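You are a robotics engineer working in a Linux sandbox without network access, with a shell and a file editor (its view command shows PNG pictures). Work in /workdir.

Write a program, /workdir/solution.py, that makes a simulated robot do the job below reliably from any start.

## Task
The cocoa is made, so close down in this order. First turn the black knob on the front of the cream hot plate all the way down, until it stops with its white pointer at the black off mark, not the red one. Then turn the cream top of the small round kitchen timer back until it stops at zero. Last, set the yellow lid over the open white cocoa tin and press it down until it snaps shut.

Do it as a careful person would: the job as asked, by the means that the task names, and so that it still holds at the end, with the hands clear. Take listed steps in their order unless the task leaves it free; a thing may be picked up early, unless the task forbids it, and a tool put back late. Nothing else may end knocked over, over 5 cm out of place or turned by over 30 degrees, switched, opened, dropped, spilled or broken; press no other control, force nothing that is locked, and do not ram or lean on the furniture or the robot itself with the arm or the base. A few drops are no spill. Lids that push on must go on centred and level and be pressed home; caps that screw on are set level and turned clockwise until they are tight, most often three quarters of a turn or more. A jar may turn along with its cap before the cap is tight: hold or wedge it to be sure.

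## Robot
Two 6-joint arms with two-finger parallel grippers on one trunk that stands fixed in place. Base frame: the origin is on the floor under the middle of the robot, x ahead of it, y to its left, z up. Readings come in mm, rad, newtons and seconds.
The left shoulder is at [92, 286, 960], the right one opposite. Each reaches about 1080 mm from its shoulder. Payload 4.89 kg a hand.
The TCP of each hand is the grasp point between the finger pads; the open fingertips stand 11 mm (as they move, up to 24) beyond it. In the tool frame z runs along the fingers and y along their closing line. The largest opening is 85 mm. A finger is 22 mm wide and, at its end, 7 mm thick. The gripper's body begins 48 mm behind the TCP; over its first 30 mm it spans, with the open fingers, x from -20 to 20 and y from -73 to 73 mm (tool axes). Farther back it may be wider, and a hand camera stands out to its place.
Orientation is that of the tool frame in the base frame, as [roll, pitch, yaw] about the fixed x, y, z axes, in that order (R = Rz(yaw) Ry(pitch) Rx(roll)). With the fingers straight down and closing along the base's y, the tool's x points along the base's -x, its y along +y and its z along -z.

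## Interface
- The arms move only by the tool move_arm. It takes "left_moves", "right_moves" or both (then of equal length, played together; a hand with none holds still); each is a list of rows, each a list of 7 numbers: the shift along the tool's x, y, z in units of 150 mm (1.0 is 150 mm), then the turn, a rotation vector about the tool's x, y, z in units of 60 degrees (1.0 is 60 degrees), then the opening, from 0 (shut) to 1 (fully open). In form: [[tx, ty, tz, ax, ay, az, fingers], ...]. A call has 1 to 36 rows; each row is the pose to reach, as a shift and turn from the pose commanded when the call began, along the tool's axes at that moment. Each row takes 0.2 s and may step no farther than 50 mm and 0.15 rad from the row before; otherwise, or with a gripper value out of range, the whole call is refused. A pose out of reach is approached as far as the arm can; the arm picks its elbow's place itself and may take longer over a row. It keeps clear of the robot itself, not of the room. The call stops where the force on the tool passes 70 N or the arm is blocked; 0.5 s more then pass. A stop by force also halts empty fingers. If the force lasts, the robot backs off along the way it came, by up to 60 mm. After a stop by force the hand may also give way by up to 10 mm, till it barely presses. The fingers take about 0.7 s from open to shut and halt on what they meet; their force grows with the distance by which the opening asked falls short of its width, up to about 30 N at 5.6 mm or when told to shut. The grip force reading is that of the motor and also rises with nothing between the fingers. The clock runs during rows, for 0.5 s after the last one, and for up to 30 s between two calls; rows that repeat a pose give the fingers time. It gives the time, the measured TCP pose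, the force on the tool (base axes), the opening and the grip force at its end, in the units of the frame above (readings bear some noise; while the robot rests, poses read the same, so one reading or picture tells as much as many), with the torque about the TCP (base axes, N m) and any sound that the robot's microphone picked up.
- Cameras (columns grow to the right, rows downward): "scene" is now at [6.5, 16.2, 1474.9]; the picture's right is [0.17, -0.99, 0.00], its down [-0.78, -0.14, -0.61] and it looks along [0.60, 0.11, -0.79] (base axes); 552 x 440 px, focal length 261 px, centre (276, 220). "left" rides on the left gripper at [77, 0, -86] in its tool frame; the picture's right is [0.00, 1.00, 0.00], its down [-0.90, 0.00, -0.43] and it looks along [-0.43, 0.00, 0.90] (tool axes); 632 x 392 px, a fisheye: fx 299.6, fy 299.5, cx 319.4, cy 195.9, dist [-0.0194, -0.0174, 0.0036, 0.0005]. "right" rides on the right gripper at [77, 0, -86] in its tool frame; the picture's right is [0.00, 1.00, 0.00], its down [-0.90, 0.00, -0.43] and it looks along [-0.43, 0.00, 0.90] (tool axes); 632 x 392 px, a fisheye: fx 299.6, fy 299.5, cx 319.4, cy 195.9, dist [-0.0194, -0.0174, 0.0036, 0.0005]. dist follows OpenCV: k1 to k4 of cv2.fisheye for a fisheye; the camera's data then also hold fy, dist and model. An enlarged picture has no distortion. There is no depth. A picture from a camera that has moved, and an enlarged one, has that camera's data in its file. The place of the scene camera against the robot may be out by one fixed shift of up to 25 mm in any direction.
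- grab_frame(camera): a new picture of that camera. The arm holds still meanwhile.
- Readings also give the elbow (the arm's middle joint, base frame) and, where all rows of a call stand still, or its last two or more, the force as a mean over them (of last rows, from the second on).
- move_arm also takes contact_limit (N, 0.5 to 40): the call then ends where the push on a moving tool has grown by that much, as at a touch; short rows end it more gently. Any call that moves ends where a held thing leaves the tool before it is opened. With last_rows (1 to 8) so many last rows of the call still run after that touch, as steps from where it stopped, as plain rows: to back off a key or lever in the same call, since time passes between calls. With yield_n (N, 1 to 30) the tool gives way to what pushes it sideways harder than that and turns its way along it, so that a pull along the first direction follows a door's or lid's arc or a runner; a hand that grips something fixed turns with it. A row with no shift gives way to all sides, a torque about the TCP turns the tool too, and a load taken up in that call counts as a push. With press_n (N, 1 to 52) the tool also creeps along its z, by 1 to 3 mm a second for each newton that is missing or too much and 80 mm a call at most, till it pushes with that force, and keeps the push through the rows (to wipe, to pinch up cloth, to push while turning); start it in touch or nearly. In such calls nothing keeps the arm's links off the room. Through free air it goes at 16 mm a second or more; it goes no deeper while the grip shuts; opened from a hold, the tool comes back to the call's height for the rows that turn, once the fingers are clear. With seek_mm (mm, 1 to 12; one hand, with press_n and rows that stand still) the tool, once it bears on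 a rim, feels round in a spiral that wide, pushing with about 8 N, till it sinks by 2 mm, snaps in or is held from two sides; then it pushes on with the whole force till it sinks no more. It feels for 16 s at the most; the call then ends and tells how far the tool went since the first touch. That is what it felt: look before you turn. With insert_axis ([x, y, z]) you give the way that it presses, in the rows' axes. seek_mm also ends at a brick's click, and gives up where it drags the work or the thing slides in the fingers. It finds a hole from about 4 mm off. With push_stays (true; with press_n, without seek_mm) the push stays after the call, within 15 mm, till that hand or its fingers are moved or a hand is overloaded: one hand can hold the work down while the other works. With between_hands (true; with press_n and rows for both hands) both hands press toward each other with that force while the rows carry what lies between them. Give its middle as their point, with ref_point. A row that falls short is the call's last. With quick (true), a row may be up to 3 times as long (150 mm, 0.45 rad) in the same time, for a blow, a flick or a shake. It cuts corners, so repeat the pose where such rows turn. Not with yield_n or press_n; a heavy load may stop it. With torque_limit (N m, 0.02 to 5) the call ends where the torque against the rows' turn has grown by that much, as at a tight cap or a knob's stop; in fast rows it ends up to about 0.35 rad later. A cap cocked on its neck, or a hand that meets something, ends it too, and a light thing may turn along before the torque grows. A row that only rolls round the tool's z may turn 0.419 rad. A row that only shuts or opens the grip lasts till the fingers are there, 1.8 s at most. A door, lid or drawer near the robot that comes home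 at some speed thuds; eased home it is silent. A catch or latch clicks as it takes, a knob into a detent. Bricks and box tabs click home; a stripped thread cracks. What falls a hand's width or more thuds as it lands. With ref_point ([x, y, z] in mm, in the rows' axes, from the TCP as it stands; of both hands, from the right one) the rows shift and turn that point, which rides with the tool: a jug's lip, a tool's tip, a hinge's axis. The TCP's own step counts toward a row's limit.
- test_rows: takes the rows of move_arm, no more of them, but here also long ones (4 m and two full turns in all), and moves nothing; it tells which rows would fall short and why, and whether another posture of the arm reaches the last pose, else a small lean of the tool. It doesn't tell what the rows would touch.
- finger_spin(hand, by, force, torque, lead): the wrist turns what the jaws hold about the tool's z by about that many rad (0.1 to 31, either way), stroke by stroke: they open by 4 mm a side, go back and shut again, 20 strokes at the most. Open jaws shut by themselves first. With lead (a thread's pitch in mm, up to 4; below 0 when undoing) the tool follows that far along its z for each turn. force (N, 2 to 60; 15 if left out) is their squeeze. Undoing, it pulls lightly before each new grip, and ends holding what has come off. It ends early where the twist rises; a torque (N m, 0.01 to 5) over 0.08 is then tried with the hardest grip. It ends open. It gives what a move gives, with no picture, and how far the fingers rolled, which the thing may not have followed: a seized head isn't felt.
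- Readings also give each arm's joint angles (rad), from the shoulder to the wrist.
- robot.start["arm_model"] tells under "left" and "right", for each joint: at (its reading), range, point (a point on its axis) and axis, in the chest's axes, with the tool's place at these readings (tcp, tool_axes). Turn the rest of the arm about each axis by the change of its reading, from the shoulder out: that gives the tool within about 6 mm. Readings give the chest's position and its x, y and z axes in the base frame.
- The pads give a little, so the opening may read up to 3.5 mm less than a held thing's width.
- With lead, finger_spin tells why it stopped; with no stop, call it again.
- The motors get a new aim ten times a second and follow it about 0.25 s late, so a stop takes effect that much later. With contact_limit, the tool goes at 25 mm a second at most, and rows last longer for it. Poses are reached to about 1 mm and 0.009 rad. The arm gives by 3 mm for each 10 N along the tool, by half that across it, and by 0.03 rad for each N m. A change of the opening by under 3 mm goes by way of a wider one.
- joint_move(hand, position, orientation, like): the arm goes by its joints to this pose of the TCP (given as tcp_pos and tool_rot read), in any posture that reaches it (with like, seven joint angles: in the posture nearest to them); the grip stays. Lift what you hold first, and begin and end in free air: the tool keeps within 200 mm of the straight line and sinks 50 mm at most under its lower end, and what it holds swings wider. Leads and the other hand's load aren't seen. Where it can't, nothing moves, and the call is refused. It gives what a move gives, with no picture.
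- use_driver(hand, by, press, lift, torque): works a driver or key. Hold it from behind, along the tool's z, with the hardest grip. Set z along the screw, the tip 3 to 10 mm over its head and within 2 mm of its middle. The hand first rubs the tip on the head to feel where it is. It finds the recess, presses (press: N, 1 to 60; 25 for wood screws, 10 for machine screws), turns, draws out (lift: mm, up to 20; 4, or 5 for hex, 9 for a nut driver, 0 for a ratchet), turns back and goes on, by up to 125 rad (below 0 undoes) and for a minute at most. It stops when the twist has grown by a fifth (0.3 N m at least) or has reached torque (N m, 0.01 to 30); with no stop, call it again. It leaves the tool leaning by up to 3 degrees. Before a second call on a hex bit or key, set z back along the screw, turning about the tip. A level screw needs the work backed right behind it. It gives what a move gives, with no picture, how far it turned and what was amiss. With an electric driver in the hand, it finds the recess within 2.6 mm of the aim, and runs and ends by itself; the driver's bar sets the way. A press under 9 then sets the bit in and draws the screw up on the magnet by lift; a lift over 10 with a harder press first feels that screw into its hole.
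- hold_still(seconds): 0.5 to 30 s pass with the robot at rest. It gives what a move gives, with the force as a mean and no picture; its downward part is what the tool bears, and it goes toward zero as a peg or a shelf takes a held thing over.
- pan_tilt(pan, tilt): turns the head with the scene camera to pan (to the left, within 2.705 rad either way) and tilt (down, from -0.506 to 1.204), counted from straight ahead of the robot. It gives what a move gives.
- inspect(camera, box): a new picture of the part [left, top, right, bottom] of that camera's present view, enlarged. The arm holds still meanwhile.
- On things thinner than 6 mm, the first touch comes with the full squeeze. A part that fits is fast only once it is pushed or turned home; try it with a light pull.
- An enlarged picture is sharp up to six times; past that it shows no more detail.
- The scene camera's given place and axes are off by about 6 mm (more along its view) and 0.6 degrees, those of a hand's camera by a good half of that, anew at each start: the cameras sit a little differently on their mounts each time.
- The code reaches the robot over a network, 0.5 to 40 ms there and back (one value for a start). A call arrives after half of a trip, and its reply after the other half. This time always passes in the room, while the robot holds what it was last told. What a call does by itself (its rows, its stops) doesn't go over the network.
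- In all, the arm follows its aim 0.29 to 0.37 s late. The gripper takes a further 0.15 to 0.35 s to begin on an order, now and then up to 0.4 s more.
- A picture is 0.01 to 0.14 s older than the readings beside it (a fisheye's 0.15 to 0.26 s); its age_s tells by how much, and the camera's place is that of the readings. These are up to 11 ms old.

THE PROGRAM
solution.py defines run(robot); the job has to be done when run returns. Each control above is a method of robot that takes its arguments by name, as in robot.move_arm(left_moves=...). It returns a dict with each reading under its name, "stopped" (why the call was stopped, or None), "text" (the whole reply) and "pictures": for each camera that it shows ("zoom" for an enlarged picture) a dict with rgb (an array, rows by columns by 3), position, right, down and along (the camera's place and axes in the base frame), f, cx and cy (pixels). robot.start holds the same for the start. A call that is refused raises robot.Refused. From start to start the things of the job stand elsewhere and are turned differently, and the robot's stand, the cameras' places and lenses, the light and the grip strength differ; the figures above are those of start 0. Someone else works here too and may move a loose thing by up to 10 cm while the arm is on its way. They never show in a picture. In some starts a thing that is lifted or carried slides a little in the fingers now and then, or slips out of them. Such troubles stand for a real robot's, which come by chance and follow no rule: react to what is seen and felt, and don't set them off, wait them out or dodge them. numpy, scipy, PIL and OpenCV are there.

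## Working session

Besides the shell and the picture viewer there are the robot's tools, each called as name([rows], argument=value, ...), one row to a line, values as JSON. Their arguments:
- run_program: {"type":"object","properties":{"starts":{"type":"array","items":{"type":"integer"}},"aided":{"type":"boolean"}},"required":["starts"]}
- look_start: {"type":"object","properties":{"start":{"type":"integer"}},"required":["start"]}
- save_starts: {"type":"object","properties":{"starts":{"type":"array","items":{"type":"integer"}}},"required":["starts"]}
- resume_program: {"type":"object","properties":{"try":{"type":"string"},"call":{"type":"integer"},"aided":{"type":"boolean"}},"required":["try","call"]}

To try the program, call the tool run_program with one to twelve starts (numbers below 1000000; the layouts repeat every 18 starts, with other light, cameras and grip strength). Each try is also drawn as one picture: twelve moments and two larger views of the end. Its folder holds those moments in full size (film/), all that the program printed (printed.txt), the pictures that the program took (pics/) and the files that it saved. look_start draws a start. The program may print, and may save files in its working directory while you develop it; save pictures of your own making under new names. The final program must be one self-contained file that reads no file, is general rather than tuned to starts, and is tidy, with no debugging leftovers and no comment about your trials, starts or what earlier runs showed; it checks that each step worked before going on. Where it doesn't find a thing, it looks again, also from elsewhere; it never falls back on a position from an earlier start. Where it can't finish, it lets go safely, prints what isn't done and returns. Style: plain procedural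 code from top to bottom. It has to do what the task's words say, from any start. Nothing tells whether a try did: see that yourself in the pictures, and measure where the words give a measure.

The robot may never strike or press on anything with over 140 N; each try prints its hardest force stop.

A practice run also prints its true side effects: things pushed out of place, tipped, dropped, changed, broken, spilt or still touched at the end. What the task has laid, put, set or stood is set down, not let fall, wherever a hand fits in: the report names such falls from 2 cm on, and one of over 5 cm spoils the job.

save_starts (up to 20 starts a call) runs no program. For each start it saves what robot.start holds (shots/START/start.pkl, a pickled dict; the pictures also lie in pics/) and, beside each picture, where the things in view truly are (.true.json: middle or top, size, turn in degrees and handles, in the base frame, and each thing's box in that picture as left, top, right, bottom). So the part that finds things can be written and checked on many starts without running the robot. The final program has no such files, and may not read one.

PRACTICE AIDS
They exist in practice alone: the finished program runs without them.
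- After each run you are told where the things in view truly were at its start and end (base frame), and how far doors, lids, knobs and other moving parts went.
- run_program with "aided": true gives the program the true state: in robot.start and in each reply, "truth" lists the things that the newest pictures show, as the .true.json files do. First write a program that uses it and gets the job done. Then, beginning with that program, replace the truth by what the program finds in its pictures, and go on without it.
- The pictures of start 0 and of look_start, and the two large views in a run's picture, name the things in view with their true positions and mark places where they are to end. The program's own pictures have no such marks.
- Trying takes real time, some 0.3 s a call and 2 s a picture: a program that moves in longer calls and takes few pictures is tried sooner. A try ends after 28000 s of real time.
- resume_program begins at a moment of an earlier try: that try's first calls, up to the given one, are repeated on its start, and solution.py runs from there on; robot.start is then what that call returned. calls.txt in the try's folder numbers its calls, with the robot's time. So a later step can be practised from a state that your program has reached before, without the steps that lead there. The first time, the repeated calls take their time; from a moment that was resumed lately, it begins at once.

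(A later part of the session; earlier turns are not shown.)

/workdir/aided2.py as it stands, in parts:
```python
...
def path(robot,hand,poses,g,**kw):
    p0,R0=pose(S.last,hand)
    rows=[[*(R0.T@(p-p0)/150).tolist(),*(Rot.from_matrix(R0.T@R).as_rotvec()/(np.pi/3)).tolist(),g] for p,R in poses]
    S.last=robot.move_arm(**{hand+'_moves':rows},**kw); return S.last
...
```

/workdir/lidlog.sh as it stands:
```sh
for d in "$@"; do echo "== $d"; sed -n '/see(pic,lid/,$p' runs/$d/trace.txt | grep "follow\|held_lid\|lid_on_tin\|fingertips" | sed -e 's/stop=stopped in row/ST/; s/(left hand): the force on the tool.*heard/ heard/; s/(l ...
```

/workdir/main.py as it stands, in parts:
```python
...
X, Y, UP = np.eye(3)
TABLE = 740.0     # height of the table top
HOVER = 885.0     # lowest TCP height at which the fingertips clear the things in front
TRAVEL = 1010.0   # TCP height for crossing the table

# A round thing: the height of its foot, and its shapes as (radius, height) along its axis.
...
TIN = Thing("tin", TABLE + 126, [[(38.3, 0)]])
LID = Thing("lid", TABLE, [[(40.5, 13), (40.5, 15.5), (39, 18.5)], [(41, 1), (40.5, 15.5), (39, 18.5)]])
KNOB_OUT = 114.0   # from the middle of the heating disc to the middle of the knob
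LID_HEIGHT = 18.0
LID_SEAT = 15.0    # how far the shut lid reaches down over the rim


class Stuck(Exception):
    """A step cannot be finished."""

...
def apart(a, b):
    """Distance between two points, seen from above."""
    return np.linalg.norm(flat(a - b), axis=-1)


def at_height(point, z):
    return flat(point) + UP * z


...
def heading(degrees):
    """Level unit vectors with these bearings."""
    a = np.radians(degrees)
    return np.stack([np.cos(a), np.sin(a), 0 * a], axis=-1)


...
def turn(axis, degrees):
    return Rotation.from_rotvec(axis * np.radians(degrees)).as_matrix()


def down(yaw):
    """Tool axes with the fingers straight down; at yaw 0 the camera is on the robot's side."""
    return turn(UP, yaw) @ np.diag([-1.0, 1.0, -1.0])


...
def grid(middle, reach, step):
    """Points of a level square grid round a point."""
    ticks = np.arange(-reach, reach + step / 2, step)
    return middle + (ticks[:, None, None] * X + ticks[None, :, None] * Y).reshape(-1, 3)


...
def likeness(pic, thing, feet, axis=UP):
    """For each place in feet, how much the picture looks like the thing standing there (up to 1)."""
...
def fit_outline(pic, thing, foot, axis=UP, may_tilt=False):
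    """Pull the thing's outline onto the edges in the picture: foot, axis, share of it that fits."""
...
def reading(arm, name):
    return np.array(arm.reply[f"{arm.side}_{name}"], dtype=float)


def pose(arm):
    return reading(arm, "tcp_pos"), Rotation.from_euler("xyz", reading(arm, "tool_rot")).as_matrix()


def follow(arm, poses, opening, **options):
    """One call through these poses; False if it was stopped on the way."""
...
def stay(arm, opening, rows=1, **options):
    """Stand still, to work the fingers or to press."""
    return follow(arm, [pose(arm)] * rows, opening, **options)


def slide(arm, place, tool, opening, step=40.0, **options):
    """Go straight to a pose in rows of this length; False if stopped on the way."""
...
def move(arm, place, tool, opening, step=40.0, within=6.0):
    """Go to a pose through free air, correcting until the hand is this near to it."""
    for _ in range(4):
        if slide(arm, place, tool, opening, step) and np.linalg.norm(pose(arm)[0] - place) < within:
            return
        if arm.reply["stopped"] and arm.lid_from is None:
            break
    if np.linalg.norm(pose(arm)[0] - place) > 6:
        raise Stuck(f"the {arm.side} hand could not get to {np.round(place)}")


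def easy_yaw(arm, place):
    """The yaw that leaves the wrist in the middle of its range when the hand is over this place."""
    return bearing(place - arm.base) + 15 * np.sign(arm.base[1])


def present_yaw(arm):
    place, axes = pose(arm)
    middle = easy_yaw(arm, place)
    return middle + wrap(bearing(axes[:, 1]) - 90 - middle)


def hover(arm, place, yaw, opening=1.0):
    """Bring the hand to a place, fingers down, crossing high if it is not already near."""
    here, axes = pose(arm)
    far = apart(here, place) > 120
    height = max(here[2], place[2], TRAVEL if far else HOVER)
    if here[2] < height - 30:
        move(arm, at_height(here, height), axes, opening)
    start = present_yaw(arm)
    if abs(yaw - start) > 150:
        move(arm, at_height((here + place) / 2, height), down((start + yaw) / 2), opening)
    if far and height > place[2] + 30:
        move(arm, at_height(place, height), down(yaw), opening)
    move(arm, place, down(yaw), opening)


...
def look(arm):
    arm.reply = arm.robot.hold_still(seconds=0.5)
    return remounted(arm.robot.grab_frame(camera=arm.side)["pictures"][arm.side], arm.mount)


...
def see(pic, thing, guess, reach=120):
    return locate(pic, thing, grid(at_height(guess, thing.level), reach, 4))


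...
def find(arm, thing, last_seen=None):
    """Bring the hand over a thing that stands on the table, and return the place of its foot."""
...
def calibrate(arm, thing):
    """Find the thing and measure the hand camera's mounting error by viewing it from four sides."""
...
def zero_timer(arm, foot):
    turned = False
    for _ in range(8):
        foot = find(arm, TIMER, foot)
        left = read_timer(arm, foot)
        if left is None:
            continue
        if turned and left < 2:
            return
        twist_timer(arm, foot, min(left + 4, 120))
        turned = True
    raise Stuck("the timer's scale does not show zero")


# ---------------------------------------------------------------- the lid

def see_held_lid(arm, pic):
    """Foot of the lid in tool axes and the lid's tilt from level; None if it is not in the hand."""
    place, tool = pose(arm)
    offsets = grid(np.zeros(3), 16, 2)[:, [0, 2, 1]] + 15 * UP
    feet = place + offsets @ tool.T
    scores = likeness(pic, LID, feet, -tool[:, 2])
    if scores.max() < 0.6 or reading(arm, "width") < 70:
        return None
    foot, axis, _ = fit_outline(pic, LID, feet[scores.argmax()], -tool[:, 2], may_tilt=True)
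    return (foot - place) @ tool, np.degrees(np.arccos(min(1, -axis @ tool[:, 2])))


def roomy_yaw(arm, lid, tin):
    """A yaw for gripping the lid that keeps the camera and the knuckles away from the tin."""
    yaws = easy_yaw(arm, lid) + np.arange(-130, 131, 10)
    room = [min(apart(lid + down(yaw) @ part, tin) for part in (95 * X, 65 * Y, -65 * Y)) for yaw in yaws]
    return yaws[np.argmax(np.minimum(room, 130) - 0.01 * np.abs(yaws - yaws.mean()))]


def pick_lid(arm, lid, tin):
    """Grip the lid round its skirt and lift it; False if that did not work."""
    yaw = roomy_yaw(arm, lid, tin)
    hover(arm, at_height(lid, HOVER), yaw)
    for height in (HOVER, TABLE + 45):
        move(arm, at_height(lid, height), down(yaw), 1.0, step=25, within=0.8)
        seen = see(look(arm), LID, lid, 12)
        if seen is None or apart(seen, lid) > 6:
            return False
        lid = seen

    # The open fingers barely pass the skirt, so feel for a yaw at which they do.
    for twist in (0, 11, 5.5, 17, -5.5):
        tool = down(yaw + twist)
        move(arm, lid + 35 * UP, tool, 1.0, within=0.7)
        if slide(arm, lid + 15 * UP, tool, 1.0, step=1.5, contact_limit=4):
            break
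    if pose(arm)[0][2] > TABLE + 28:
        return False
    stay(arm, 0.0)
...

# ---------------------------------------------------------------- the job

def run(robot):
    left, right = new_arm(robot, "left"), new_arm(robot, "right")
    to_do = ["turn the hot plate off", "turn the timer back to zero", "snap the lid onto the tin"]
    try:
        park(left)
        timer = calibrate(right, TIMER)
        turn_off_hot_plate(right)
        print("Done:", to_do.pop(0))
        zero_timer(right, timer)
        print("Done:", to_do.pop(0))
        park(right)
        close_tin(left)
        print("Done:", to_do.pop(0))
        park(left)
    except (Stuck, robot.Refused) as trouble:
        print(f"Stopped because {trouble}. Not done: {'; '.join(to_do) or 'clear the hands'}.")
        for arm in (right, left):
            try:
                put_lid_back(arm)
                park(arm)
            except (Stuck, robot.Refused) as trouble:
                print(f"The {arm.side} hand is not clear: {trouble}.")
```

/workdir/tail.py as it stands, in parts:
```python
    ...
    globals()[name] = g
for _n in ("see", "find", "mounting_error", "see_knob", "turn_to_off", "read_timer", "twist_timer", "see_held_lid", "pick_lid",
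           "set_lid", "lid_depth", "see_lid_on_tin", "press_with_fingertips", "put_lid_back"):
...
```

View /workdir/tmp/m.png

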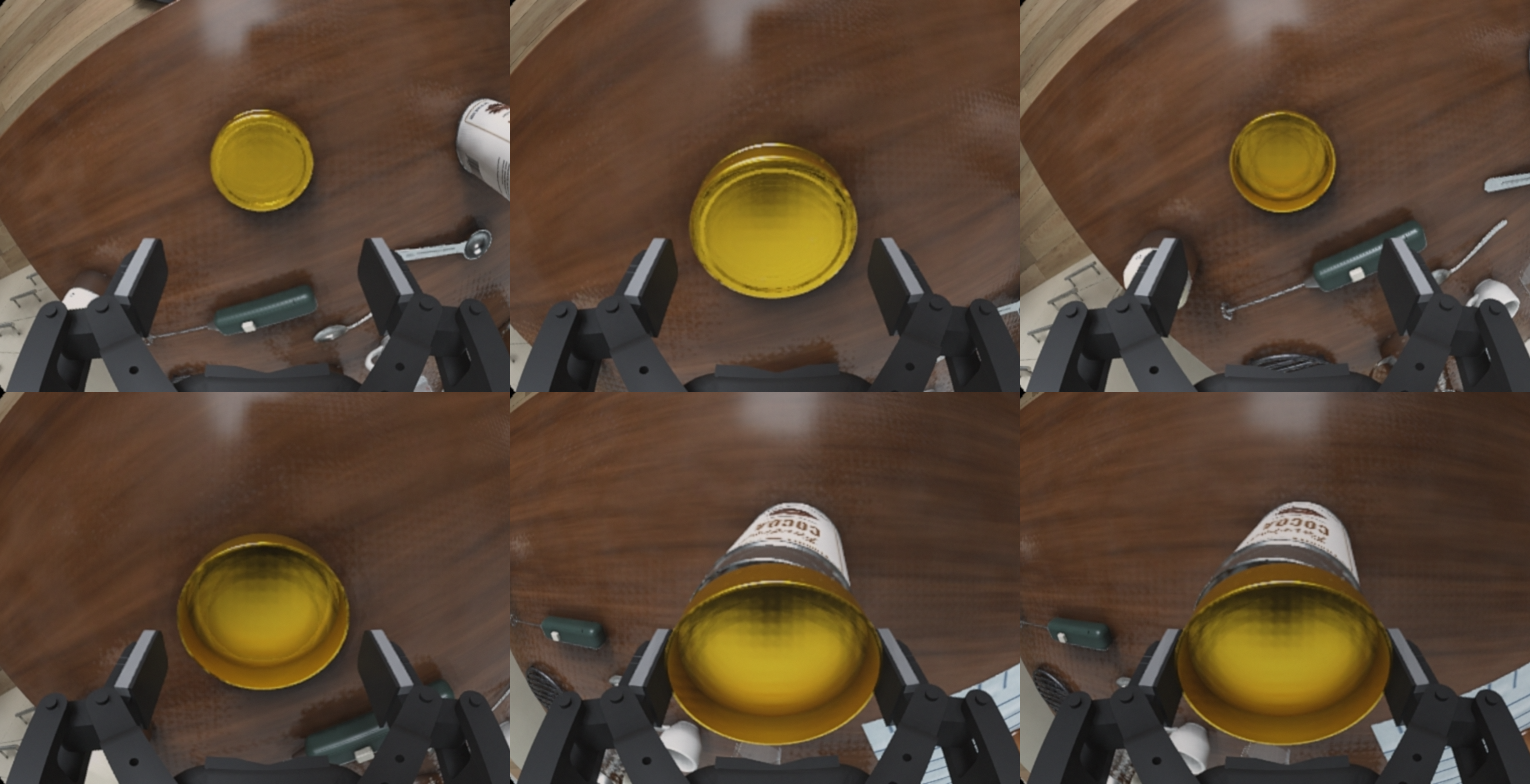

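```bash
cd /workdir && cp main.py tmp/main_v1.py && python - <<'E'
s=open('main.py').read()
def rep(a,b):
    global s
    assert s.count(a)==1,(s.count(a),a)
    s=s.replace(a,b)
rep('''    for _ in range(4):
        if slide(arm, place, tool, opening, step) and np.linalg.norm(pose(arm)[0] - place) < within:
            return
        if arm.reply["stopped"] and arm.lid_from is None:
            break
    if np.linalg.norm(pose(arm)[0] - place) > 6:
''','''    for _ in range(4):
        if not slide(arm, place, tool, opening, step):
            raise Stuck(f"a move {arm.reply['stopped']}")
        if np.linalg.norm(pose(arm)[0] - place) < within:
            return
    if np.linalg.norm(pose(arm)[0] - place) > 6:
''')
rep('''def hover(arm, place, yaw, opening=1.0):
    """Bring the hand to a place, fingers down, crossing high if it is not already near."""
    here, axes = pose(arm)
    far = apart(here, place) > 120
    height = max(here[2], place[2], TRAVEL if far else HOVER)
    if here[2] < height - 30:
        move(arm, at_height(here, height), axes, opening)
    start = present_yaw(arm)
    if abs(yaw - start) > 150:
        move(arm, at_height((here + place) / 2, height), down((start + yaw) / 2), opening)
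    if far and height > place[2] + 30:
        move(arm, at_height(place, height), down(yaw), opening)
    move(arm, place, down(yaw), opening)
''','''def hover(arm, place, yaw):
    """Bring the open hand to a place, fingers down, crossing high if it is not already near."""
    here, axes = pose(arm)
    far = apart(here, place) > 120
    height = max(here[2], place[2], TRAVEL if far else HOVER)
    if here[2] < height - 30:
        move(arm, at_height(here, height), axes, 1.0)
    start = present_yaw(arm)
    if abs(yaw - start) > 150:
        move(arm, at_height((here + place) / 2, height), down((start + yaw) / 2), 1.0)
    if far and height > place[2] + 30:
        move(arm, at_height(place, height), down(yaw), 1.0)
    move(arm, place, down(yaw), 1.0)
''')
rep('''TRAVEL = 1010.0   # TCP height for crossing the table
''','''CARRY = 920.0     # TCP height at which the held lid clears the tin
TRAVEL = 1010.0   # TCP height for crossing the table
''')
a=s.index('# ---------------------------------------------------------------- the lid')
b=s.index('# ---------------------------------------------------------------- the job')
s=s[:a]+'''# ---------------------------------------------------------------- the lid

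def hook_pose(anchor, tool, point, beyond, height, tilt):
    """Tilted pose that has a point of the tool beyond (along the closing line) and above the anchor."""
    tilted = turn(np.cross(tool[:, 1], UP), -tilt) @ tool
    return anchor + tool[:, 1] * beyond + UP * height - tilted @ point, tilted


def hook(arm, anchor, tool, point, way, opening):
    """Lead a point of the tool gently through a list of (beyond, height, tilt); False at a touch."""
    move(arm, *hook_pose(anchor, tool, point, *way[0]), opening, step=10, within=0.8)
    steps = np.concatenate([np.linspace(a, b, n + 1)[1:] for a, b, n in zip(way, way[1:], (6, 6, 16, 4))])
    return follow(arm, [hook_pose(anchor, tool, point, *step) for step in steps], opening, contact_limit=4)


def roomy_yaw(arm, lid, others):
    """A yaw for gripping the lid that keeps the camera and the knuckles away from other things."""
    yaws = easy_yaw(arm, lid) + np.arange(-130, 131, 10)
    room = [min(apart(lid + down(yaw) @ part, others).min() for part in (95 * X, 65 * Y, -65 * Y))
            for yaw in yaws]
    return yaws[np.argmax(np.minimum(room, 130) - 0.01 * np.abs(yaws - yaws.mean()))]


def lid_below(arm, lid, yaw, height):
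    """Bring the open hand this high over the lid and see exactly where the lid lies."""
    move(arm, lid + height * UP, down(yaw), 1.0, step=25)
    seen = see(look(arm), LID, lid, 12)
    if seen is None or apart(seen, lid) > 10:
        raise Stuck("the lid is not where it was seen")
    return seen


def lies_open_side_up(arm, lid, yaw):
    """Feel with the fingertips whether the lid is hollow from above."""
    move(arm, lid + 60 * UP, down(yaw), 0.1, step=10)
    hollow = slide(arm, lid + (SHUT_TIPS + 9) * UP, down(yaw), 0.1, step=2, contact_limit=4)
    move(arm, lid + 60 * UP, down(yaw), 0.1)
    return hollow


def grip_lid(arm, lid, yaw):
    """The fingers barely pass the skirt, so one nudges the lid aside before the other comes down."""
    for twist in (0, 11, 5.5, 17, -5.5, -11):
        lid = lid_below(arm, lid, yaw + twist, 45)
        tool = down(yaw + twist)
        way = [(3.5, 25, 9), (3.5, 8, 9), (-2, 8, 9), (-2, 8, 0), (-2, 4, 0)]
        if hook(arm, lid + HALF_OPEN * tool[:, 1], tool, np.array([0, HALF_OPEN, OPEN_TIPS]), way, 1.0):
            stay(arm, 0.0)
            arm.lid_from = pose(arm)
            return
    raise Stuck("the fingers do not get round the lid")


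def see_held_lid(arm, pic):
    """Foot of the lid in tool axes, if it sits squarely in the fingers."""
    place, tool = pose(arm)
    feet = place + (grid(np.zeros(3), 16, 2)[:, [0, 2, 1]] + 15 * UP) @ tool.T
    scores = likeness(pic, LID, feet, -tool[:, 2])
    if scores.max() < 0.6 or reading(arm, "width") < 70:
        raise Stuck("the lid has left the fingers")
    foot, axis, _ = fit_outline(pic, LID, feet[scores.argmax()], -tool[:, 2], may_tilt=True)
    if -axis @ tool[:, 2] < np.cos(np.radians(6)):
        raise Stuck("the lid has tilted in the fingers")
    return (foot - place) @ tool


def lid_depth(arm):
    """How far the held lid reaches below the height of the tin's rim."""
    held = see_held_lid(arm, look(arm))
    place, tool = pose(arm)
    return TIN.level - (place + tool @ held)[2]


def carry(arm, place, tool):
    """Lift the held lid just clear of the tin and take it across."""
    here, axes = pose(arm)
    move(arm, at_height(here, CARRY), axes, 0.0, step=25)
    move(arm, at_height(place, CARRY), tool, 0.0, step=25)


def set_lid(arm, tin):
    """Hook the held lid over the far side of the rim, level it and press it down."""
    yaw = easy_yaw(arm, tin)
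    tool = down(yaw)
    for _ in range(3):
        carry(arm, tin + 55 * heading(yaw), tool)
        pic = look(arm)
        before, tin = tin, see(pic, TIN, tin)
        if tin is None:
            raise Stuck("the tin is not where it was seen")
        if apart(tin, before) < 10:
            break

    rim, held = tin + TIN_RADIUS * tool[:, 1], see_held_lid(arm, pic)
    way = [(6, 6, 13), (6, -5, 13), (-3.5, -5, 13), (-6, -7, 0), (-6, -10, 0)]
    move(arm, *hook_pose(rim, tool, held + TIN_RADIUS * Y, 6, 16, 13), 0.0, step=15)
    held = see_held_lid(arm, look(arm))
    hook(arm, rim, tool, held + TIN_RADIUS * Y, way, 0.0)
    if pose(arm)[1][2, 2] > -0.998 or lid_depth(arm) < 7:
        raise Stuck("the lid does not go over the rim")
    stay(arm, 0.0, rows=8, press_n=15)
    borne = reading(arm, "contact_force")[2] > 5
    if not (snapped(arm) or borne and abs(lid_depth(arm) - LID_SEAT) < 5):
        raise Stuck("the lid does not sit on the tin")
    return at_height(pose(arm)[0], TIN.level)


def put_lid_back(arm):
    """Set the lid down where it was picked up, if it is still in the hand, and open the hand."""
    if arm.lid_from is not None and reading(arm, "width") > 70:
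        place, tool = arm.lid_from
        try:
            carry(arm, place, tool)
            slide(arm, place - 15 * UP, tool, 0.0, step=4, contact_limit=6)
        except Stuck as trouble:
            print(f"Could not take the lid back: {trouble}.")
    release(arm)


def release(arm):
    stay(arm, 1.0)
    arm.lid_from = None
    place, tool = pose(arm)
    slide(arm, place - 30 * tool[:, 2], tool, 1.0, step=5)


def snapped(arm):
    return any("snap" in sound for sound in arm.sounds)


def see_lid_on_tin(arm, tin):
    """Foot of the lid if it lies over the tin's mouth and reaches well down over it, else None."""
    hover(arm, at_height(tin, TIN.level + 70), easy_yaw(arm, tin))
    pic = look(arm)
    feet = grid(tin - LID_SEAT * UP, 40, 3)
    scores = likeness(pic, LID, feet)
    foot, _, fitting = fit_outline(pic, LID, feet[scores.argmax()])
    sits = scores.max() > 0.6 and fitting > 0.5 and abs(foot[2] - feet[0, 2] - 2) < 6
    return foot if sits else None


def press_with_fingertips(arm, foot):
    """Press the middle of the lid down with the shut hand, harder and harder until it snaps."""
    tool = pose(arm)[1]
    touch = at_height(foot, TIN.level - LID_SEAT + LID_HEIGHT + SHUT_TIPS)
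    move(arm, touch + 25 * UP, tool, 0.2, within=1.0)
    slide(arm, touch - 6 * UP, tool, 0.2, step=2, contact_limit=4)
    for force in (20, 32, 45):
        if not snapped(arm):
            stay(arm, 0.2, rows=8, press_n=force)
    move(arm, touch + 40 * UP, tool, 0.2, step=10)


def close_tin(arm, timer):
    tin = calibrate(arm, TIN)
    lid = None
    for attempt in range(10):
        lid = find(arm, LID, lid)
        yaw = roomy_yaw(arm, lid, np.array([tin, timer]))
        hover(arm, at_height(lid, HOVER), yaw)
        try:
            lid = lid_below(arm, lid, yaw, HOVER - TABLE)
            if attempt > 0 and lies_open_side_up(arm, lid, yaw):
                break
            grip_lid(arm, lid, yaw)
            tin = set_lid(arm, tin)
            release(arm)
        except Stuck as trouble:
            print(f"Trying again because {trouble}.")
            put_lid_back(arm)
        foot = see_lid_on_tin(arm, tin)
        if foot is not None and not snapped(arm):
            press_with_fingertips(arm, foot)
            foot = see_lid_on_tin(arm, tin)
        if foot is not None and snapped(arm):
            return
        if foot is not None:
            raise Stuck("the lid is on the tin but does not snap shut")
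        tin = find(arm, TIN, tin)
    raise Stuck("the lid could not be set on the tin")


'''+s[b:]
rep('''LID_HEIGHT = 18.0
''','''TIN_RADIUS = 39.0
LID_HEIGHT = 18.0
''')
rep('''LID_SEAT = 15.0    # how far the shut lid reaches down over the rim
''','''LID_SEAT = 15.0    # how far the shut lid reaches down over the rim
HALF_OPEN = 42.5   # from the TCP to a pad of the open hand
OPEN_TIPS = 11.0   # how far the fingertips reach beyond the TCP, open
SHUT_TIPS = 24.0   # and shut
''')
rep('''        if turned and left < 2:
            return
''','''        if turned and left < 2:
            return foot
''')
rep('''        zero_timer(right, timer)
''','''        timer = zero_timer(right, timer)
''')
rep('close_tin(left)','close_tin(left, timer)')
open('main.py','w').write(s)
t=open('tail.py').read()
t=t.replace('"pick_lid",','"grip_lid", "lies_open_side_up", "turn_lid_over",')
open('tail.py','w').write(t)
E
python - <<'E'
import sys; sys.path.insert(0,'/workdir')
from main import *
tool=down(33)
print(np.allclose(hook_pose(X,tool,Y,0,0,9)[1], tool@turn(X,9)))
E
cat main.py tail.py > solution.py
```

```text
True
```

```bash
cd /workdir && sed -i 's/    if arm.lid_from is not None and reading(arm, "width") > 70:/    if arm.lid_from is not None and reading(arm, "width") > 70 and not snapped(arm):/' main.py && cat main.py tail.py > solution.py
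```

```text
(no output)
```

run_program(starts=[38,40,45,43,49,50,51,52,53])

```text
start 38: the program ran to its end; ended at 281 s after 185 calls; force stops 0; side effects: none; picture: runs/024_start38/film.png
truly, at the start (base frame, mm): hot plate dial middle [1026.0, -160.0, 772.0], turned to -70.0 degrees (shut -170.0, open 0.0); dial middle [492.0, -247.0, 788.0], turned to 89.2 degrees (shut 0.0, open 355.0); cocoa tin middle [620.0, 239.0, 803.0], turned -160.0 degrees; steel measuring spoon middle [737.0, 167.0, 743.0], turned 75.0 degrees; tall tumbler middle [910.0, 190.0, 798.0], turned -90.0 degrees; kitchen timer middle [492.0, -247.0, 757.0], turned 25.0 degrees; frother whisk middle [725.0, -180.0, 753.0], turned to -0.0 degrees (shut 0.0, open 360.0); espresso cup middle [880.0, 80.0, 768.0], turned -120.0 degrees; frother switch middle [725.0, -60.0, 769.0], slid to 0.0 (shut 0.0, open 8.0); lid middle [570.0, 20.0, 749.0], turned -90.0 degrees; teaspoon middle [795.0, 60.0, 747.0], turned -80.0 degrees; battery milk frother middle [725.0, -49.0, 753.0], turned -90.0 degrees; moka pot lid middle [1060.0, 340.0, 836.0], turned to -0.0 degrees (shut 0.0, open 112.0); trivet middle [900.0, -215.0, 747.0], turned -90.0 degrees; moka pot top middle [1050.0, 323.0, 787.0], turned 60.0 degrees
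truly, at the end (base frame, mm): hot plate dial middle [1026.0, -161.0, 772.0], turned to -170.0 degrees (shut -170.0, open 0.0); dial middle [492.0, -247.0, 788.0], turned to 0.0 degrees (shut 0.0, open 355.0); cocoa tin middle [619.0, 234.0, 803.0], turned -159.0 degrees; lid middle [619.0, 234.0, 860.0], turned -82.0 degrees; kitchen timer middle [492.0, -247.0, 757.0], turned 30.0 degrees
truly, parts that move: hot plate dial turns from -170 (shut) to 0 (open) degrees: -70 at the start, -170 to -69.9 on the way, -170 at the end; dial turns from 0 (shut) to 355 (open) degrees: 89.2 at the start, -0 to 89.2 on the way, 0 at the end; frother whisk turns from 0 (shut) to 360 (open) degrees: -0 at the start, -0 to -0 on the way, -0 at the end; frother switch slides from 0 (shut) to 8 (open) mm: 0 at the start, 0 to 0 on the way, 0 at the end; moka pot lid turns from 0 (shut) to 112 (open) degrees: -0 at the start, -0 to -0 on the way, -0 at the end
Done: turn the hot plate off
Done: turn the timer back to zero
Done: snap the lid onto the tin

start 40: the program ran to its end; ended at 287 s after 187 calls; force stops 0; side effects: none; picture: runs/024_start40/film.png
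truly, at the start (base frame, mm): hot plate dial middle [1026.0, -160.0, 772.0], turned to -70.0 degrees (shut -170.0, open 0.0); dial middle [489.0, -89.0, 788.0], turned to 89.2 degrees (shut 0.0, open 355.0); cocoa tin middle [588.0, 245.0, 803.0], turned -105.0 degrees; steel measuring spoon middle [737.0, 167.0, 743.0], turned 75.0 degrees; frother whisk middle [725.0, -180.0, 753.0], turned to -0.0 degrees (shut 0.0, open 360.0); frother switch middle [725.0, -60.0, 769.0], slid to 0.0 (shut 0.0, open 8.0); battery milk frother middle [725.0, -49.0, 753.0], turned -90.0 degrees; kitchen timer middle [489.0, -89.0, 757.0], turned 170.0 degrees; tall tumbler middle [910.0, 190.0, 798.0], turned -90.0 degrees; lid middle [570.0, 20.0, 749.0], turned -90.0 degrees; espresso cup middle [880.0, 80.0, 768.0], turned -120.0 degrees; teaspoon middle [795.0, 60.0, 747.0], turned -80.0 degrees; trivet middle [900.0, -215.0, 747.0], turned -90.0 degrees; steel milk jug middle [910.0, -50.0, 795.0], turned -130.0 degrees; moka pot lid middle [1060.0, 340.0, 836.0], turned to -0.0 degrees (shut 0.0, open 112.0); moka pot top middle [1050.0, 323.0, 787.0], turned 60.0 degrees
truly, at the end (base frame, mm): dial middle [490.0, -88.0, 788.0], turned to 0.0 degrees (shut 0.0, open 355.0); cocoa tin middle [588.0, 240.0, 803.0], turned -105.0 degrees; lid middle [588.0, 240.0, 860.0], turned 8.0 degrees
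truly, parts that move: hot plate dial turns from -170 (shut) to 0 (open) degrees: -70 at the start, -170 to -70 on the way, -170 at the end; dial turns from 0 (shut) to 355 (open) degrees: 89.2 at the start, -0 to 89.2 on the way, 0 at the end; frother whisk turns from 0 (shut) to 360 (open) degrees: -0 at the start, -0 to -0 on the way, -0 at the end; frother switch slides from 0 (shut) to 8 (open) mm: 0 at the start, 0 to 0 on the way, 0 at the end; moka pot lid turns from 0 (shut) to 112 (open) degrees: -0 at the start, -0 to -0 on the way, -0 at the end
Done: turn the hot plate off
Done: turn the timer back to zero
Done: snap the lid onto the tin

start 45: the program ran to its end; ended at 287 s after 189 calls; force stops 0; side effects: none; picture: runs/024_start45/film.png
truly, at the start (base frame, mm): hot plate dial middle [1026.0, -160.0, 772.0], turned to -70.0 degrees (shut -170.0, open 0.0); dial middle [639.0, -220.0, 788.0], turned to 89.3 degrees (shut 0.0, open 355.0); cocoa tin middle [628.0, 237.0, 803.0], turned -95.0 degrees; steel measuring spoon middle [737.0, 167.0, 743.0], turned 75.0 degrees; kitchen timer middle [639.0, -220.0, 757.0], turned 134.0 degrees; tall tumbler middle [910.0, 190.0, 798.0], turned -90.0 degrees; frother whisk middle [725.0, -180.0, 753.0], turned to -0.0 degrees (shut 0.0, open 360.0); espresso cup middle [880.0, 80.0, 768.0], turned -120.0 degrees; moka pot lid middle [1060.0, 340.0, 836.0], turned to -0.0 degrees (shut 0.0, open 112.0)
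truly, at the end (base frame, mm): dial middle [640.0, -218.0, 788.0], turned to 0.0 degrees (shut 0.0, open 355.0); cocoa tin middle [628.0, 233.0, 803.0], turned -96.0 degrees; lid middle [628.0, 233.0, 860.0], turned -82.0 degrees
truly, parts that move: hot plate dial turns from -170 (shut) to 0 (open) degrees: -70 at the start, -170 to -69.7 on the way, -170 at the end; dial turns from 0 (shut) to 355 (open) degrees: 89.3 at the start, -0 to 89.3 on the way, 0 at the end; frother whisk turns from 0 (shut) to 360 (open) degrees: -0 at the start, -0 to -0 on the way, -0 at the end; moka pot lid turns from 0 (shut) to 112 (open) degrees: -0 at the start, -0 to -0 on the way, -0 at the end; frother switch slides from 0 (shut) to 8 (open) mm: 0 at the start, 0 to 0 on the way, 0 at the end
Done: turn the hot plate off
Done: turn the timer back to zero
Done: snap the lid onto the tin

start 43: the program ran to its end; ended at 265 s after 177 calls; force stops 0; side effects: none; picture: runs/024_start43/film.png
truly, at the start (base frame, mm): hot plate dial middle [926.0, -160.0, 772.0], turned to -70.0 degrees (shut -170.0, open 0.0); dial middle [632.0, -253.0, 788.0], turned to 89.3 degrees (shut 0.0, open 355.0); cocoa tin middle [355.0, 214.0, 803.0], turned -92.0 degrees; steel measuring spoon middle [637.0, 168.0, 743.0], turned 75.0 degrees; lid middle [470.0, 20.0, 749.0], turned -90.0 degrees; frother whisk middle [625.0, -180.0, 753.0], turned to -0.0 degrees (shut 0.0, open 360.0); kitchen timer middle [632.0, -253.0, 757.0], turned 49.0 degrees; frother switch middle [625.0, -60.0, 769.0], slid to 0.0 (shut 0.0, open 8.0); teaspoon middle [695.0, 60.0, 747.0], turned -80.0 degrees; battery milk frother middle [625.0, -49.0, 753.0], turned -90.0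 degrees; tall tumbler middle [810.0, 190.0, 798.0], turned -90.0 degrees; espresso cup middle [780.0, 80.0, 768.0], turned -120.0 degrees; trivet middle [800.0, -215.0, 747.0], turned -90.0 degrees; steel milk jug middle [810.0, -50.0, 795.0], turned -130.0 degrees
truly, at the end (base frame, mm): hot plate dial middle [927.0, -161.0, 772.0], turned to -170.0 degrees (shut -170.0, open 0.0); dial middle [631.0, -256.0, 788.0], turned to 0.0 degrees (shut 0.0, open 355.0); cocoa tin middle [354.0, 209.0, 803.0], turned -95.0 degrees; lid middle [354.0, 209.0, 860.0], turned -76.0 degrees; kitchen scale middle [830.0, -720.0, 919.0], turned -90.0 degrees
truly, parts that move: hot plate dial turns from -170 (shut) to 0 (open) degrees: -70 at the start, -170 to -69.9 on the way, -170 at the end; dial turns from 0 (shut) to 355 (open) degrees: 89.3 at the start, -0 to 89.3 on the way, 0 at the end; frother whisk turns from 0 (shut) to 360 (open) degrees: -0 at the start, -0 to -0 on the way, -0 at the end; frother switch slides from 0 (shut) to 8 (open) mm: 0 at the start, 0 to 0 on the way, 0 at the end; kitchen scale tare button slides from 0 (shut) to 2 (open) mm: -0 at the start, -0 to -0 on the way, -0 at the end
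Done: turn the hot plate off
Done: turn the timer back to zero
Done: snap the lid onto the tin

start 49: the program ran to its end; ended at 289 s after 187 calls; force stops 0; side effects: none; picture: runs/024_start49/film.png
truly, at the start (base frame, mm): hot plate dial middle [976.0, -210.0, 772.0], turned to -70.0 degrees (shut -170.0, open 0.0); dial middle [448.0, -214.0, 788.0], turned to 89.3 degrees (shut 0.0, open 355.0); cocoa tin middle [429.0, 108.0, 803.0], turned -124.0 degrees; kitchen timer middle [448.0, -214.0, 757.0], turned 95.0 degrees; frother whisk middle [675.0, -230.0, 753.0], turned to -0.0 degrees (shut 0.0, open 360.0); steel measuring spoon middle [687.0, 117.0, 743.0], turned 75.0 degrees; lid middle [520.0, -30.0, 749.0], turned -90.0 degrees; frother switch middle [675.0, -110.0, 769.0], slid to 0.0 (shut 0.0, open 8.0); battery milk frother middle [675.0, -99.0, 753.0], turned -90.0 degrees; trivet middle [850.0, -265.0, 747.0], turned -90.0 degrees; teaspoon middle [745.0, 10.0, 747.0], turned -80.0 degrees; tall tumbler middle [860.0, 140.0, 798.0], turned -90.0 degrees
truly, at the end (base frame, mm): dial middle [449.0, -212.0, 788.0], turned to 0.0 degrees (shut 0.0, open 355.0); cocoa tin middle [427.0, 104.0, 803.0], turned -126.0 degrees
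truly, parts that move: hot plate dial turns from -170 (shut) to 0 (open) degrees: -70 at the start, -170 to -70 on the way, -170 at the end; dial turns from 0 (shut) to 355 (open) degrees: 89.3 at the start, -0 to 89.3 on the way, 0 at the end; frother whisk turns from 0 (shut) to 360 (open) degrees: -0 at the start, -0 to -0 on the way, -0 at the end; frother switch slides from 0 (shut) to 8 (open) mm: 0 at the start, 0 to 0 on the way, 0 at the end
Done: turn the hot plate off
Done: turn the timer back to zero
Done: snap the lid onto the tin

start 50: the program ran to its end; ended at 281 s after 188 calls; force stops 0; side effects: none; picture: runs/024_start50/film.png
truly, at the start (base frame, mm): hot plate dial middle [1026.0, -160.0, 772.0], turned to -70.0 degrees (shut -170.0, open 0.0); dial middle [595.0, -290.0, 788.0], turned to 89.1 degrees (shut 0.0, open 355.0); cocoa tin middle [651.0, 363.0, 803.0], turned 87.0 degrees; steel measuring spoon middle [737.0, 168.0, 743.0], turned 75.0 degrees; tall tumbler middle [910.0, 190.0, 798.0], turned -90.0 degrees; espresso cup middle [880.0, 80.0, 768.0], turned -120.0 degrees
truly, at the end (base frame, mm): dial middle [597.0, -289.0, 788.0], turned to 0.0 degrees (shut 0.0, open 355.0); cocoa tin middle [652.0, 358.0, 803.0], turned 89.0 degrees; lid middle [652.0, 358.0, 860.0], turned -68.0 degrees; kitchen timer middle [597.0, -289.0, 757.0], turned -153.0 degrees
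truly, parts that move: hot plate dial turns from -170 (shut) to 0 (open) degrees: -70 at the start, -170 to -70 on the way, -170 at the end; dial turns from 0 (shut) to 355 (open) degrees: 89.1 at the start, -0 to 89.1 on the way, 0 at the end; frother whisk turns from 0 (shut) to 360 (open) degrees: -0 at the start, -0 to -0 on the way, -0 at the end; frother switch slides from 0 (shut) to 8 (open) mm: 0 at the start, 0 to 0 on the way, 0 at the end; moka pot lid turns from 0 (shut) to 112 (open) degrees: -0 at the start, -0 to -0 on the way, -0 at the end
Done: turn the hot plate off
Done: turn the timer back to zero
Done: snap the lid onto the tin

start 51: the program ran to its end; ended at 277 s after 188 calls; force stops 0; side effects: none; picture: runs/024_start51/film.png
truly, at the start (base frame, mm): hot plate dial middle [926.0, -110.0, 772.0], turned to -70.0 degrees (shut -170.0, open 0.0); dial middle [435.0, -129.0, 788.0], turned to 89.3 degrees (shut 0.0, open 355.0); cocoa tin middle [448.0, 470.0, 803.0], turned 20.0 degrees; frother whisk middle [625.0, -130.0, 753.0], turned to -0.0 degrees (shut 0.0, open 360.0); steel measuring spoon middle [637.0, 217.0, 743.0], turned 75.0 degrees; frother switch middle [625.0, -10.0, 769.0], slid to 0.0 (shut 0.0, open 8.0); kitchen timer middle [435.0, -129.0, 757.0], turned 32.0 degrees; battery milk frother middle [625.0, 1.0, 753.0], turned -90.0 degrees; trivet middle [800.0, -165.0, 747.0], turned -90.0 degrees; tall tumbler middle [810.0, 240.0, 798.0], turned -90.0 degrees; lid middle [470.0, 70.0, 749.0], turned -90.0 degrees; steel milk jug middle [810.0, 0.0, 795.0], turned -130.0 degrees; teaspoon middle [695.0, 110.0, 747.0], turned -80.0 degrees
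truly, at the end (base frame, mm): hot plate dial middle [926.0, -111.0, 772.0], turned to -170.0 degrees (shut -170.0, open 0.0); dial middle [436.0, -127.0, 788.0], turned to 0.0 degrees (shut 0.0, open 355.0); cocoa tin middle [452.0, 464.0, 803.0], turned 23.0 degrees; lid middle [452.0, 464.0, 860.0], turned -56.0 degrees; kitchen scale middle [830.0, -670.0, 919.0], turned -90.0 degrees
truly, parts that move: hot plate dial turns from -170 (shut) to 0 (open) degrees: -70 at the start, -170 to -69.8 on the way, -170 at the end; dial turns from 0 (shut) to 355 (open) degrees: 89.3 at the start, -0 to 89.3 on the way, 0 at the end; frother whisk turns from 0 (shut) to 360 (open) degrees: -0 at the start, -0 to -0 on the way, -0 at the end; frother switch slides from 0 (shut) to 8 (open) mm: 0 at the start, 0 to 0 on the way, 0 at the end; kitchen scale tare button slides from 0 (shut) to 2 (open) mm: -0 at the start, -0 to -0 on the way, -0 at the end
Done: turn the hot plate off
Done: turn the timer back to zero
Done: snap the lid onto the tin

start 52: the program ran to its end; ended at 289 s after 188 calls; force stops 0; side effects: none; picture: runs/024_start52/film.png
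truly, at the start (base frame, mm): hot plate dial middle [1026.0, -110.0, 772.0], turned to -70.0 degrees (shut -170.0, open 0.0); dial middle [669.0, -117.0, 788.0], turned to 89.2 degrees (shut 0.0, open 355.0); cocoa tin middle [462.0, 246.0, 803.0], turned 139.0 degrees; steel measuring spoon middle [737.0, 217.0, 743.0], turned 75.0 degrees; kitchen timer middle [669.0, -117.0, 757.0], turned 114.0 degrees; frother whisk middle [725.0, -130.0, 753.0], turned to -0.0 degrees (shut 0.0, open 360.0); tall tumbler middle [910.0, 240.0, 798.0], turned -90.0 degrees; frother switch middle [725.0, -10.0, 769.0], slid to 0.0 (shut 0.0, open 8.0); battery milk frother middle [725.0, 1.0, 753.0], turned -90.0 degrees; lid middle [570.0, 70.0, 749.0], turned -90.0 degrees; espresso cup middle [880.0, 130.0, 768.0], turned -120.0 degrees; teaspoon middle [795.0, 110.0, 747.0], turned -80.0 degrees
truly, at the end (base frame, mm): hot plate dial middle [1026.0, -110.0, 772.0], turned to -170.0 degrees (shut -170.0, open 0.0); dial middle [670.0, -118.0, 788.0], turned to 0.0 degrees (shut 0.0, open 355.0); cocoa tin middle [461.0, 240.0, 803.0], turned 137.0 degrees; lid middle [461.0, 240.0, 860.0], turned -88.0 degrees
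truly, parts that move: hot plate dial turns from -170 (shut) to 0 (open) degrees: -70 at the start, -170 to -70 on the way, -170 at the end; dial turns from 0 (shut) to 355 (open) degrees: 89.2 at the start, -0 to 89.2 on the way, 0 at the end; frother whisk turns from 0 (shut) to 360 (open) degrees: -0 at the start, -0 to -0 on the way, -0 at the end; frother switch slides from 0 (shut) to 8 (open) mm: 0 at the start, 0 to 0 on the way, 0 at the end
Done: turn the hot plate off
Done: turn the timer back to zero
Done: snap the lid onto the tin

start 53: the program ran to its end; ended at 307 s after 211 calls; force stops 0; side effects: none; picture: runs/024_start53/film.png
truly, at the start (base frame, mm): hot plate dial middle [976.0, -210.0, 772.0], turned to -70.0 degrees (shut -170.0, open 0.0); dial middle [526.0, -143.0, 788.0], turned to 89.3 degrees (shut 0.0, open 355.0); cocoa tin middle [437.0, 233.0, 803.0], turned -178.0 degrees; kitchen timer middle [526.0, -143.0, 757.0], turned -100.0 degrees; frother switch middle [675.0, -110.0, 769.0], slid to 0.0 (shut 0.0, open 8.0); frother whisk middle [675.0, -230.0, 753.0], turned to -0.0 degrees (shut 0.0, open 360.0); lid middle [520.0, -30.0, 749.0], turned -90.0 degrees; battery milk frother middle [675.0, -99.0, 753.0], turned -90.0 degrees; steel measuring spoon middle [687.0, 117.0, 743.0], turned 75.0 degrees; teaspoon middle [745.0, 10.0, 747.0], turned -80.0 degrees; tall tumbler middle [860.0, 140.0, 798.0], turned -90.0 degrees; trivet middle [850.0, -265.0, 747.0], turned -90.0 degrees; steel milk jug middle [860.0, -100.0, 795.0], turned -130.0 degrees
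truly, at the end (base frame, mm): hot plate dial middle [976.0, -211.0, 772.0], turned to -170.0 degrees (shut -170.0, open 0.0); dial middle [527.0, -141.0, 788.0], turned to 0.0 degrees (shut 0.0, open 355.0); cocoa tin middle [437.0, 229.0, 803.0], turned 180.0 degrees; lid middle [437.0, 229.0, 860.0], turned -23.0 degrees
truly, parts that move: hot plate dial turns from -170 (shut) to 0 (open) degrees: -70 at the start, -170 to -69.9 on the way, -170 at the end; dial turns from 0 (shut) to 355 (open) degrees: 89.3 at the start, -0 to 89.3 on the way, 0 at the end; frother switch slides from 0 (shut) to 8 (open) mm: 0 at the start, 0 to 0 on the way, 0 at the end; frother whisk turns from 0 (shut) to 360 (open) degrees: -0 at the start, -0 to -0 on the way, -0 at the end; moka pot lid turns from 0 (shut) to 112 (open) degrees: -0 at the start, -0 to -0 on the way, -0 at the end
Done: turn the hot plate off
Done: turn the timer back to zero
Done: snap the lid onto the tin
```

```bash
cd /workdir && for s in 38 40 45 43 49 50 51 52 53; do echo -n "$s: "; sh lidlog.sh 024_start$s | sed -e 's/ F \[[^]]*\] M \[[^]]*\]//; s/miss \[[^]]*\]//; s/^ *[0-9]* //; s/{[^}]*}//; s/->//; s/see_lid_on_tin([^)]*)/on/; s/open=//; s/  */ /g' | tail -n +2 | tr '\n' ';'; echo; done; grep -h "turn_to_off\|read_timer" runs/024_*/trace.txt | awk '{printf "%s ", $NF}'; echo; grep -c "None$" runs/024_*/trace.txt | head -0; grep -h "see(.*None$\|error.*None$" runs/024_*/trace.txt
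```

```text
38: n=32 1.00 w 85.2 g 0.2 ST 25 ;n=32 1.00 w 85.2 g 0.1 ;held [ 1.5 -0.1 15.8];held [ 1.3 0.2 15.6];n=32 0.00 w 84.1 g 30.7 ;held [ 1. 0.1 15.8];n=8 0.00 w 84.1 g 31.5 heard=snap;on [618.9 233.7 851.5];
40: n=32 1.00 w 85.3 g 0.3 ST 26 ;n=32 1.00 w 85.3 g 0.0 ;held [ 0.3 -0.6 14. ];held [ 0.2 -0.7 14.6];n=32 0.00 w 84.0 g 30.8 ;held [-0.1 -0.6 14.1];n=8 0.00 w 84.0 g 31.1 heard=snap;on [588.7 239.7 852.6];
45: n=32 1.00 w 85.2 g 0.1 ST 24 ;n=32 1.00 w 85.2 g 0.1 ;held [ 0.3 0.2 15.8];held [ 0.5 0.2 15.9];n=32 0.00 w 84.0 g 37.9 ;held [ 0.8 0.3 15.8];n=8 0.00 w 84.0 g 38.8 heard=snap;on [626.7 232.8 851.8];
43: n=32 1.00 w 85.3 g 0.0 ;held [ 0.7 -0.6 15.4];held [ 0.7 -0.6 15.7];n=32 0.00 w 84.4 g 42.7 ;held [ 0.7 -0.4 15.6];n=8 0.00 w 84.4 g 42.8 heard=snap;on [353.7 209.3 852.7];
49: n=32 1.00 w 85.2 g 0.0 ;held [-0.5 0. 14.7];held [-0.9 0.3 14.5];n=32 0.00 w 84.2 g 38.7 ;held [-0.8 0.4 14.7];n=8 0.00 w 84.2 g 39.0 heard=snap;on [428.1 104.3 853.2];
50: n=32 1.00 w 85.0 g 0.3 ST 27 ;n=32 1.00 w 85.0 g 0.1 ;held [ 1.5 0. 14.4];held [ 1.3 -0.1 14.3];n=32 0.00 w 83.8 g 36.7 ;held [ 1.4 -0. 14.9];n=8 0.00 w 83.8 g 36.9 heard=snap;on [652.6 358.2 852.3];
51: n=32 1.00 w 85.2 g 0.2 ST 25 ;n=32 1.00 w 85.2 g 0.0 ;held [ 0.2 0.5 16.1];held [ 0.4 0.4 15.9];n=32 0.00 w 83.9 g 27.9 ;held [ 0.3 0.6 15.8];n=8 0.00 w 83.9 g 27.8 heard=snap;on [449.7 464.7 853.7];
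52: n=32 1.00 w 85.0 g 0.1 ST 25 ;n=32 1.00 w 85.0 g 0.0 ;held [-0.5 0.8 15.2];held [-0.6 0.6 14.7];n=32 0.00 w 84.3 g 35.8 ;held [-0.7 0.8 15. ];n=8 0.00 w 84.2 g 36.3 heard=snap;on [462.3 240.7 851.8];
53: n=32 1.00 w 85.3 g 0.2 ST 26 ;n=32 1.00 w 85.3 g 0.0 ;held [-0.5 -0.2 16.1];held [-1. 0.1 16.3];n=32 0.00 w 84.1 g 38.3 ;held [-0.8 0. 15.6];n=8 0.00 w 84.1 g 38.5 heard=snap;on [435.9 229.7 852.4];
100.2 -0.1 77.0 0.0 99.9 -0.4 77.8 0.5 100.0 -0.3 77.8 0.2 100.0 0.5 77.2 0.0 100.2 0.3 77.0 0.2 99.9 0.0 77.0 0.2 100.3 0.0 77.5 0.2 100.4 0.4 76.2 -0.2 100.6 -0.1 74.8 0.5 
   53 see(pic,hot plate,[1153.  -55.  772.]) -> None
```

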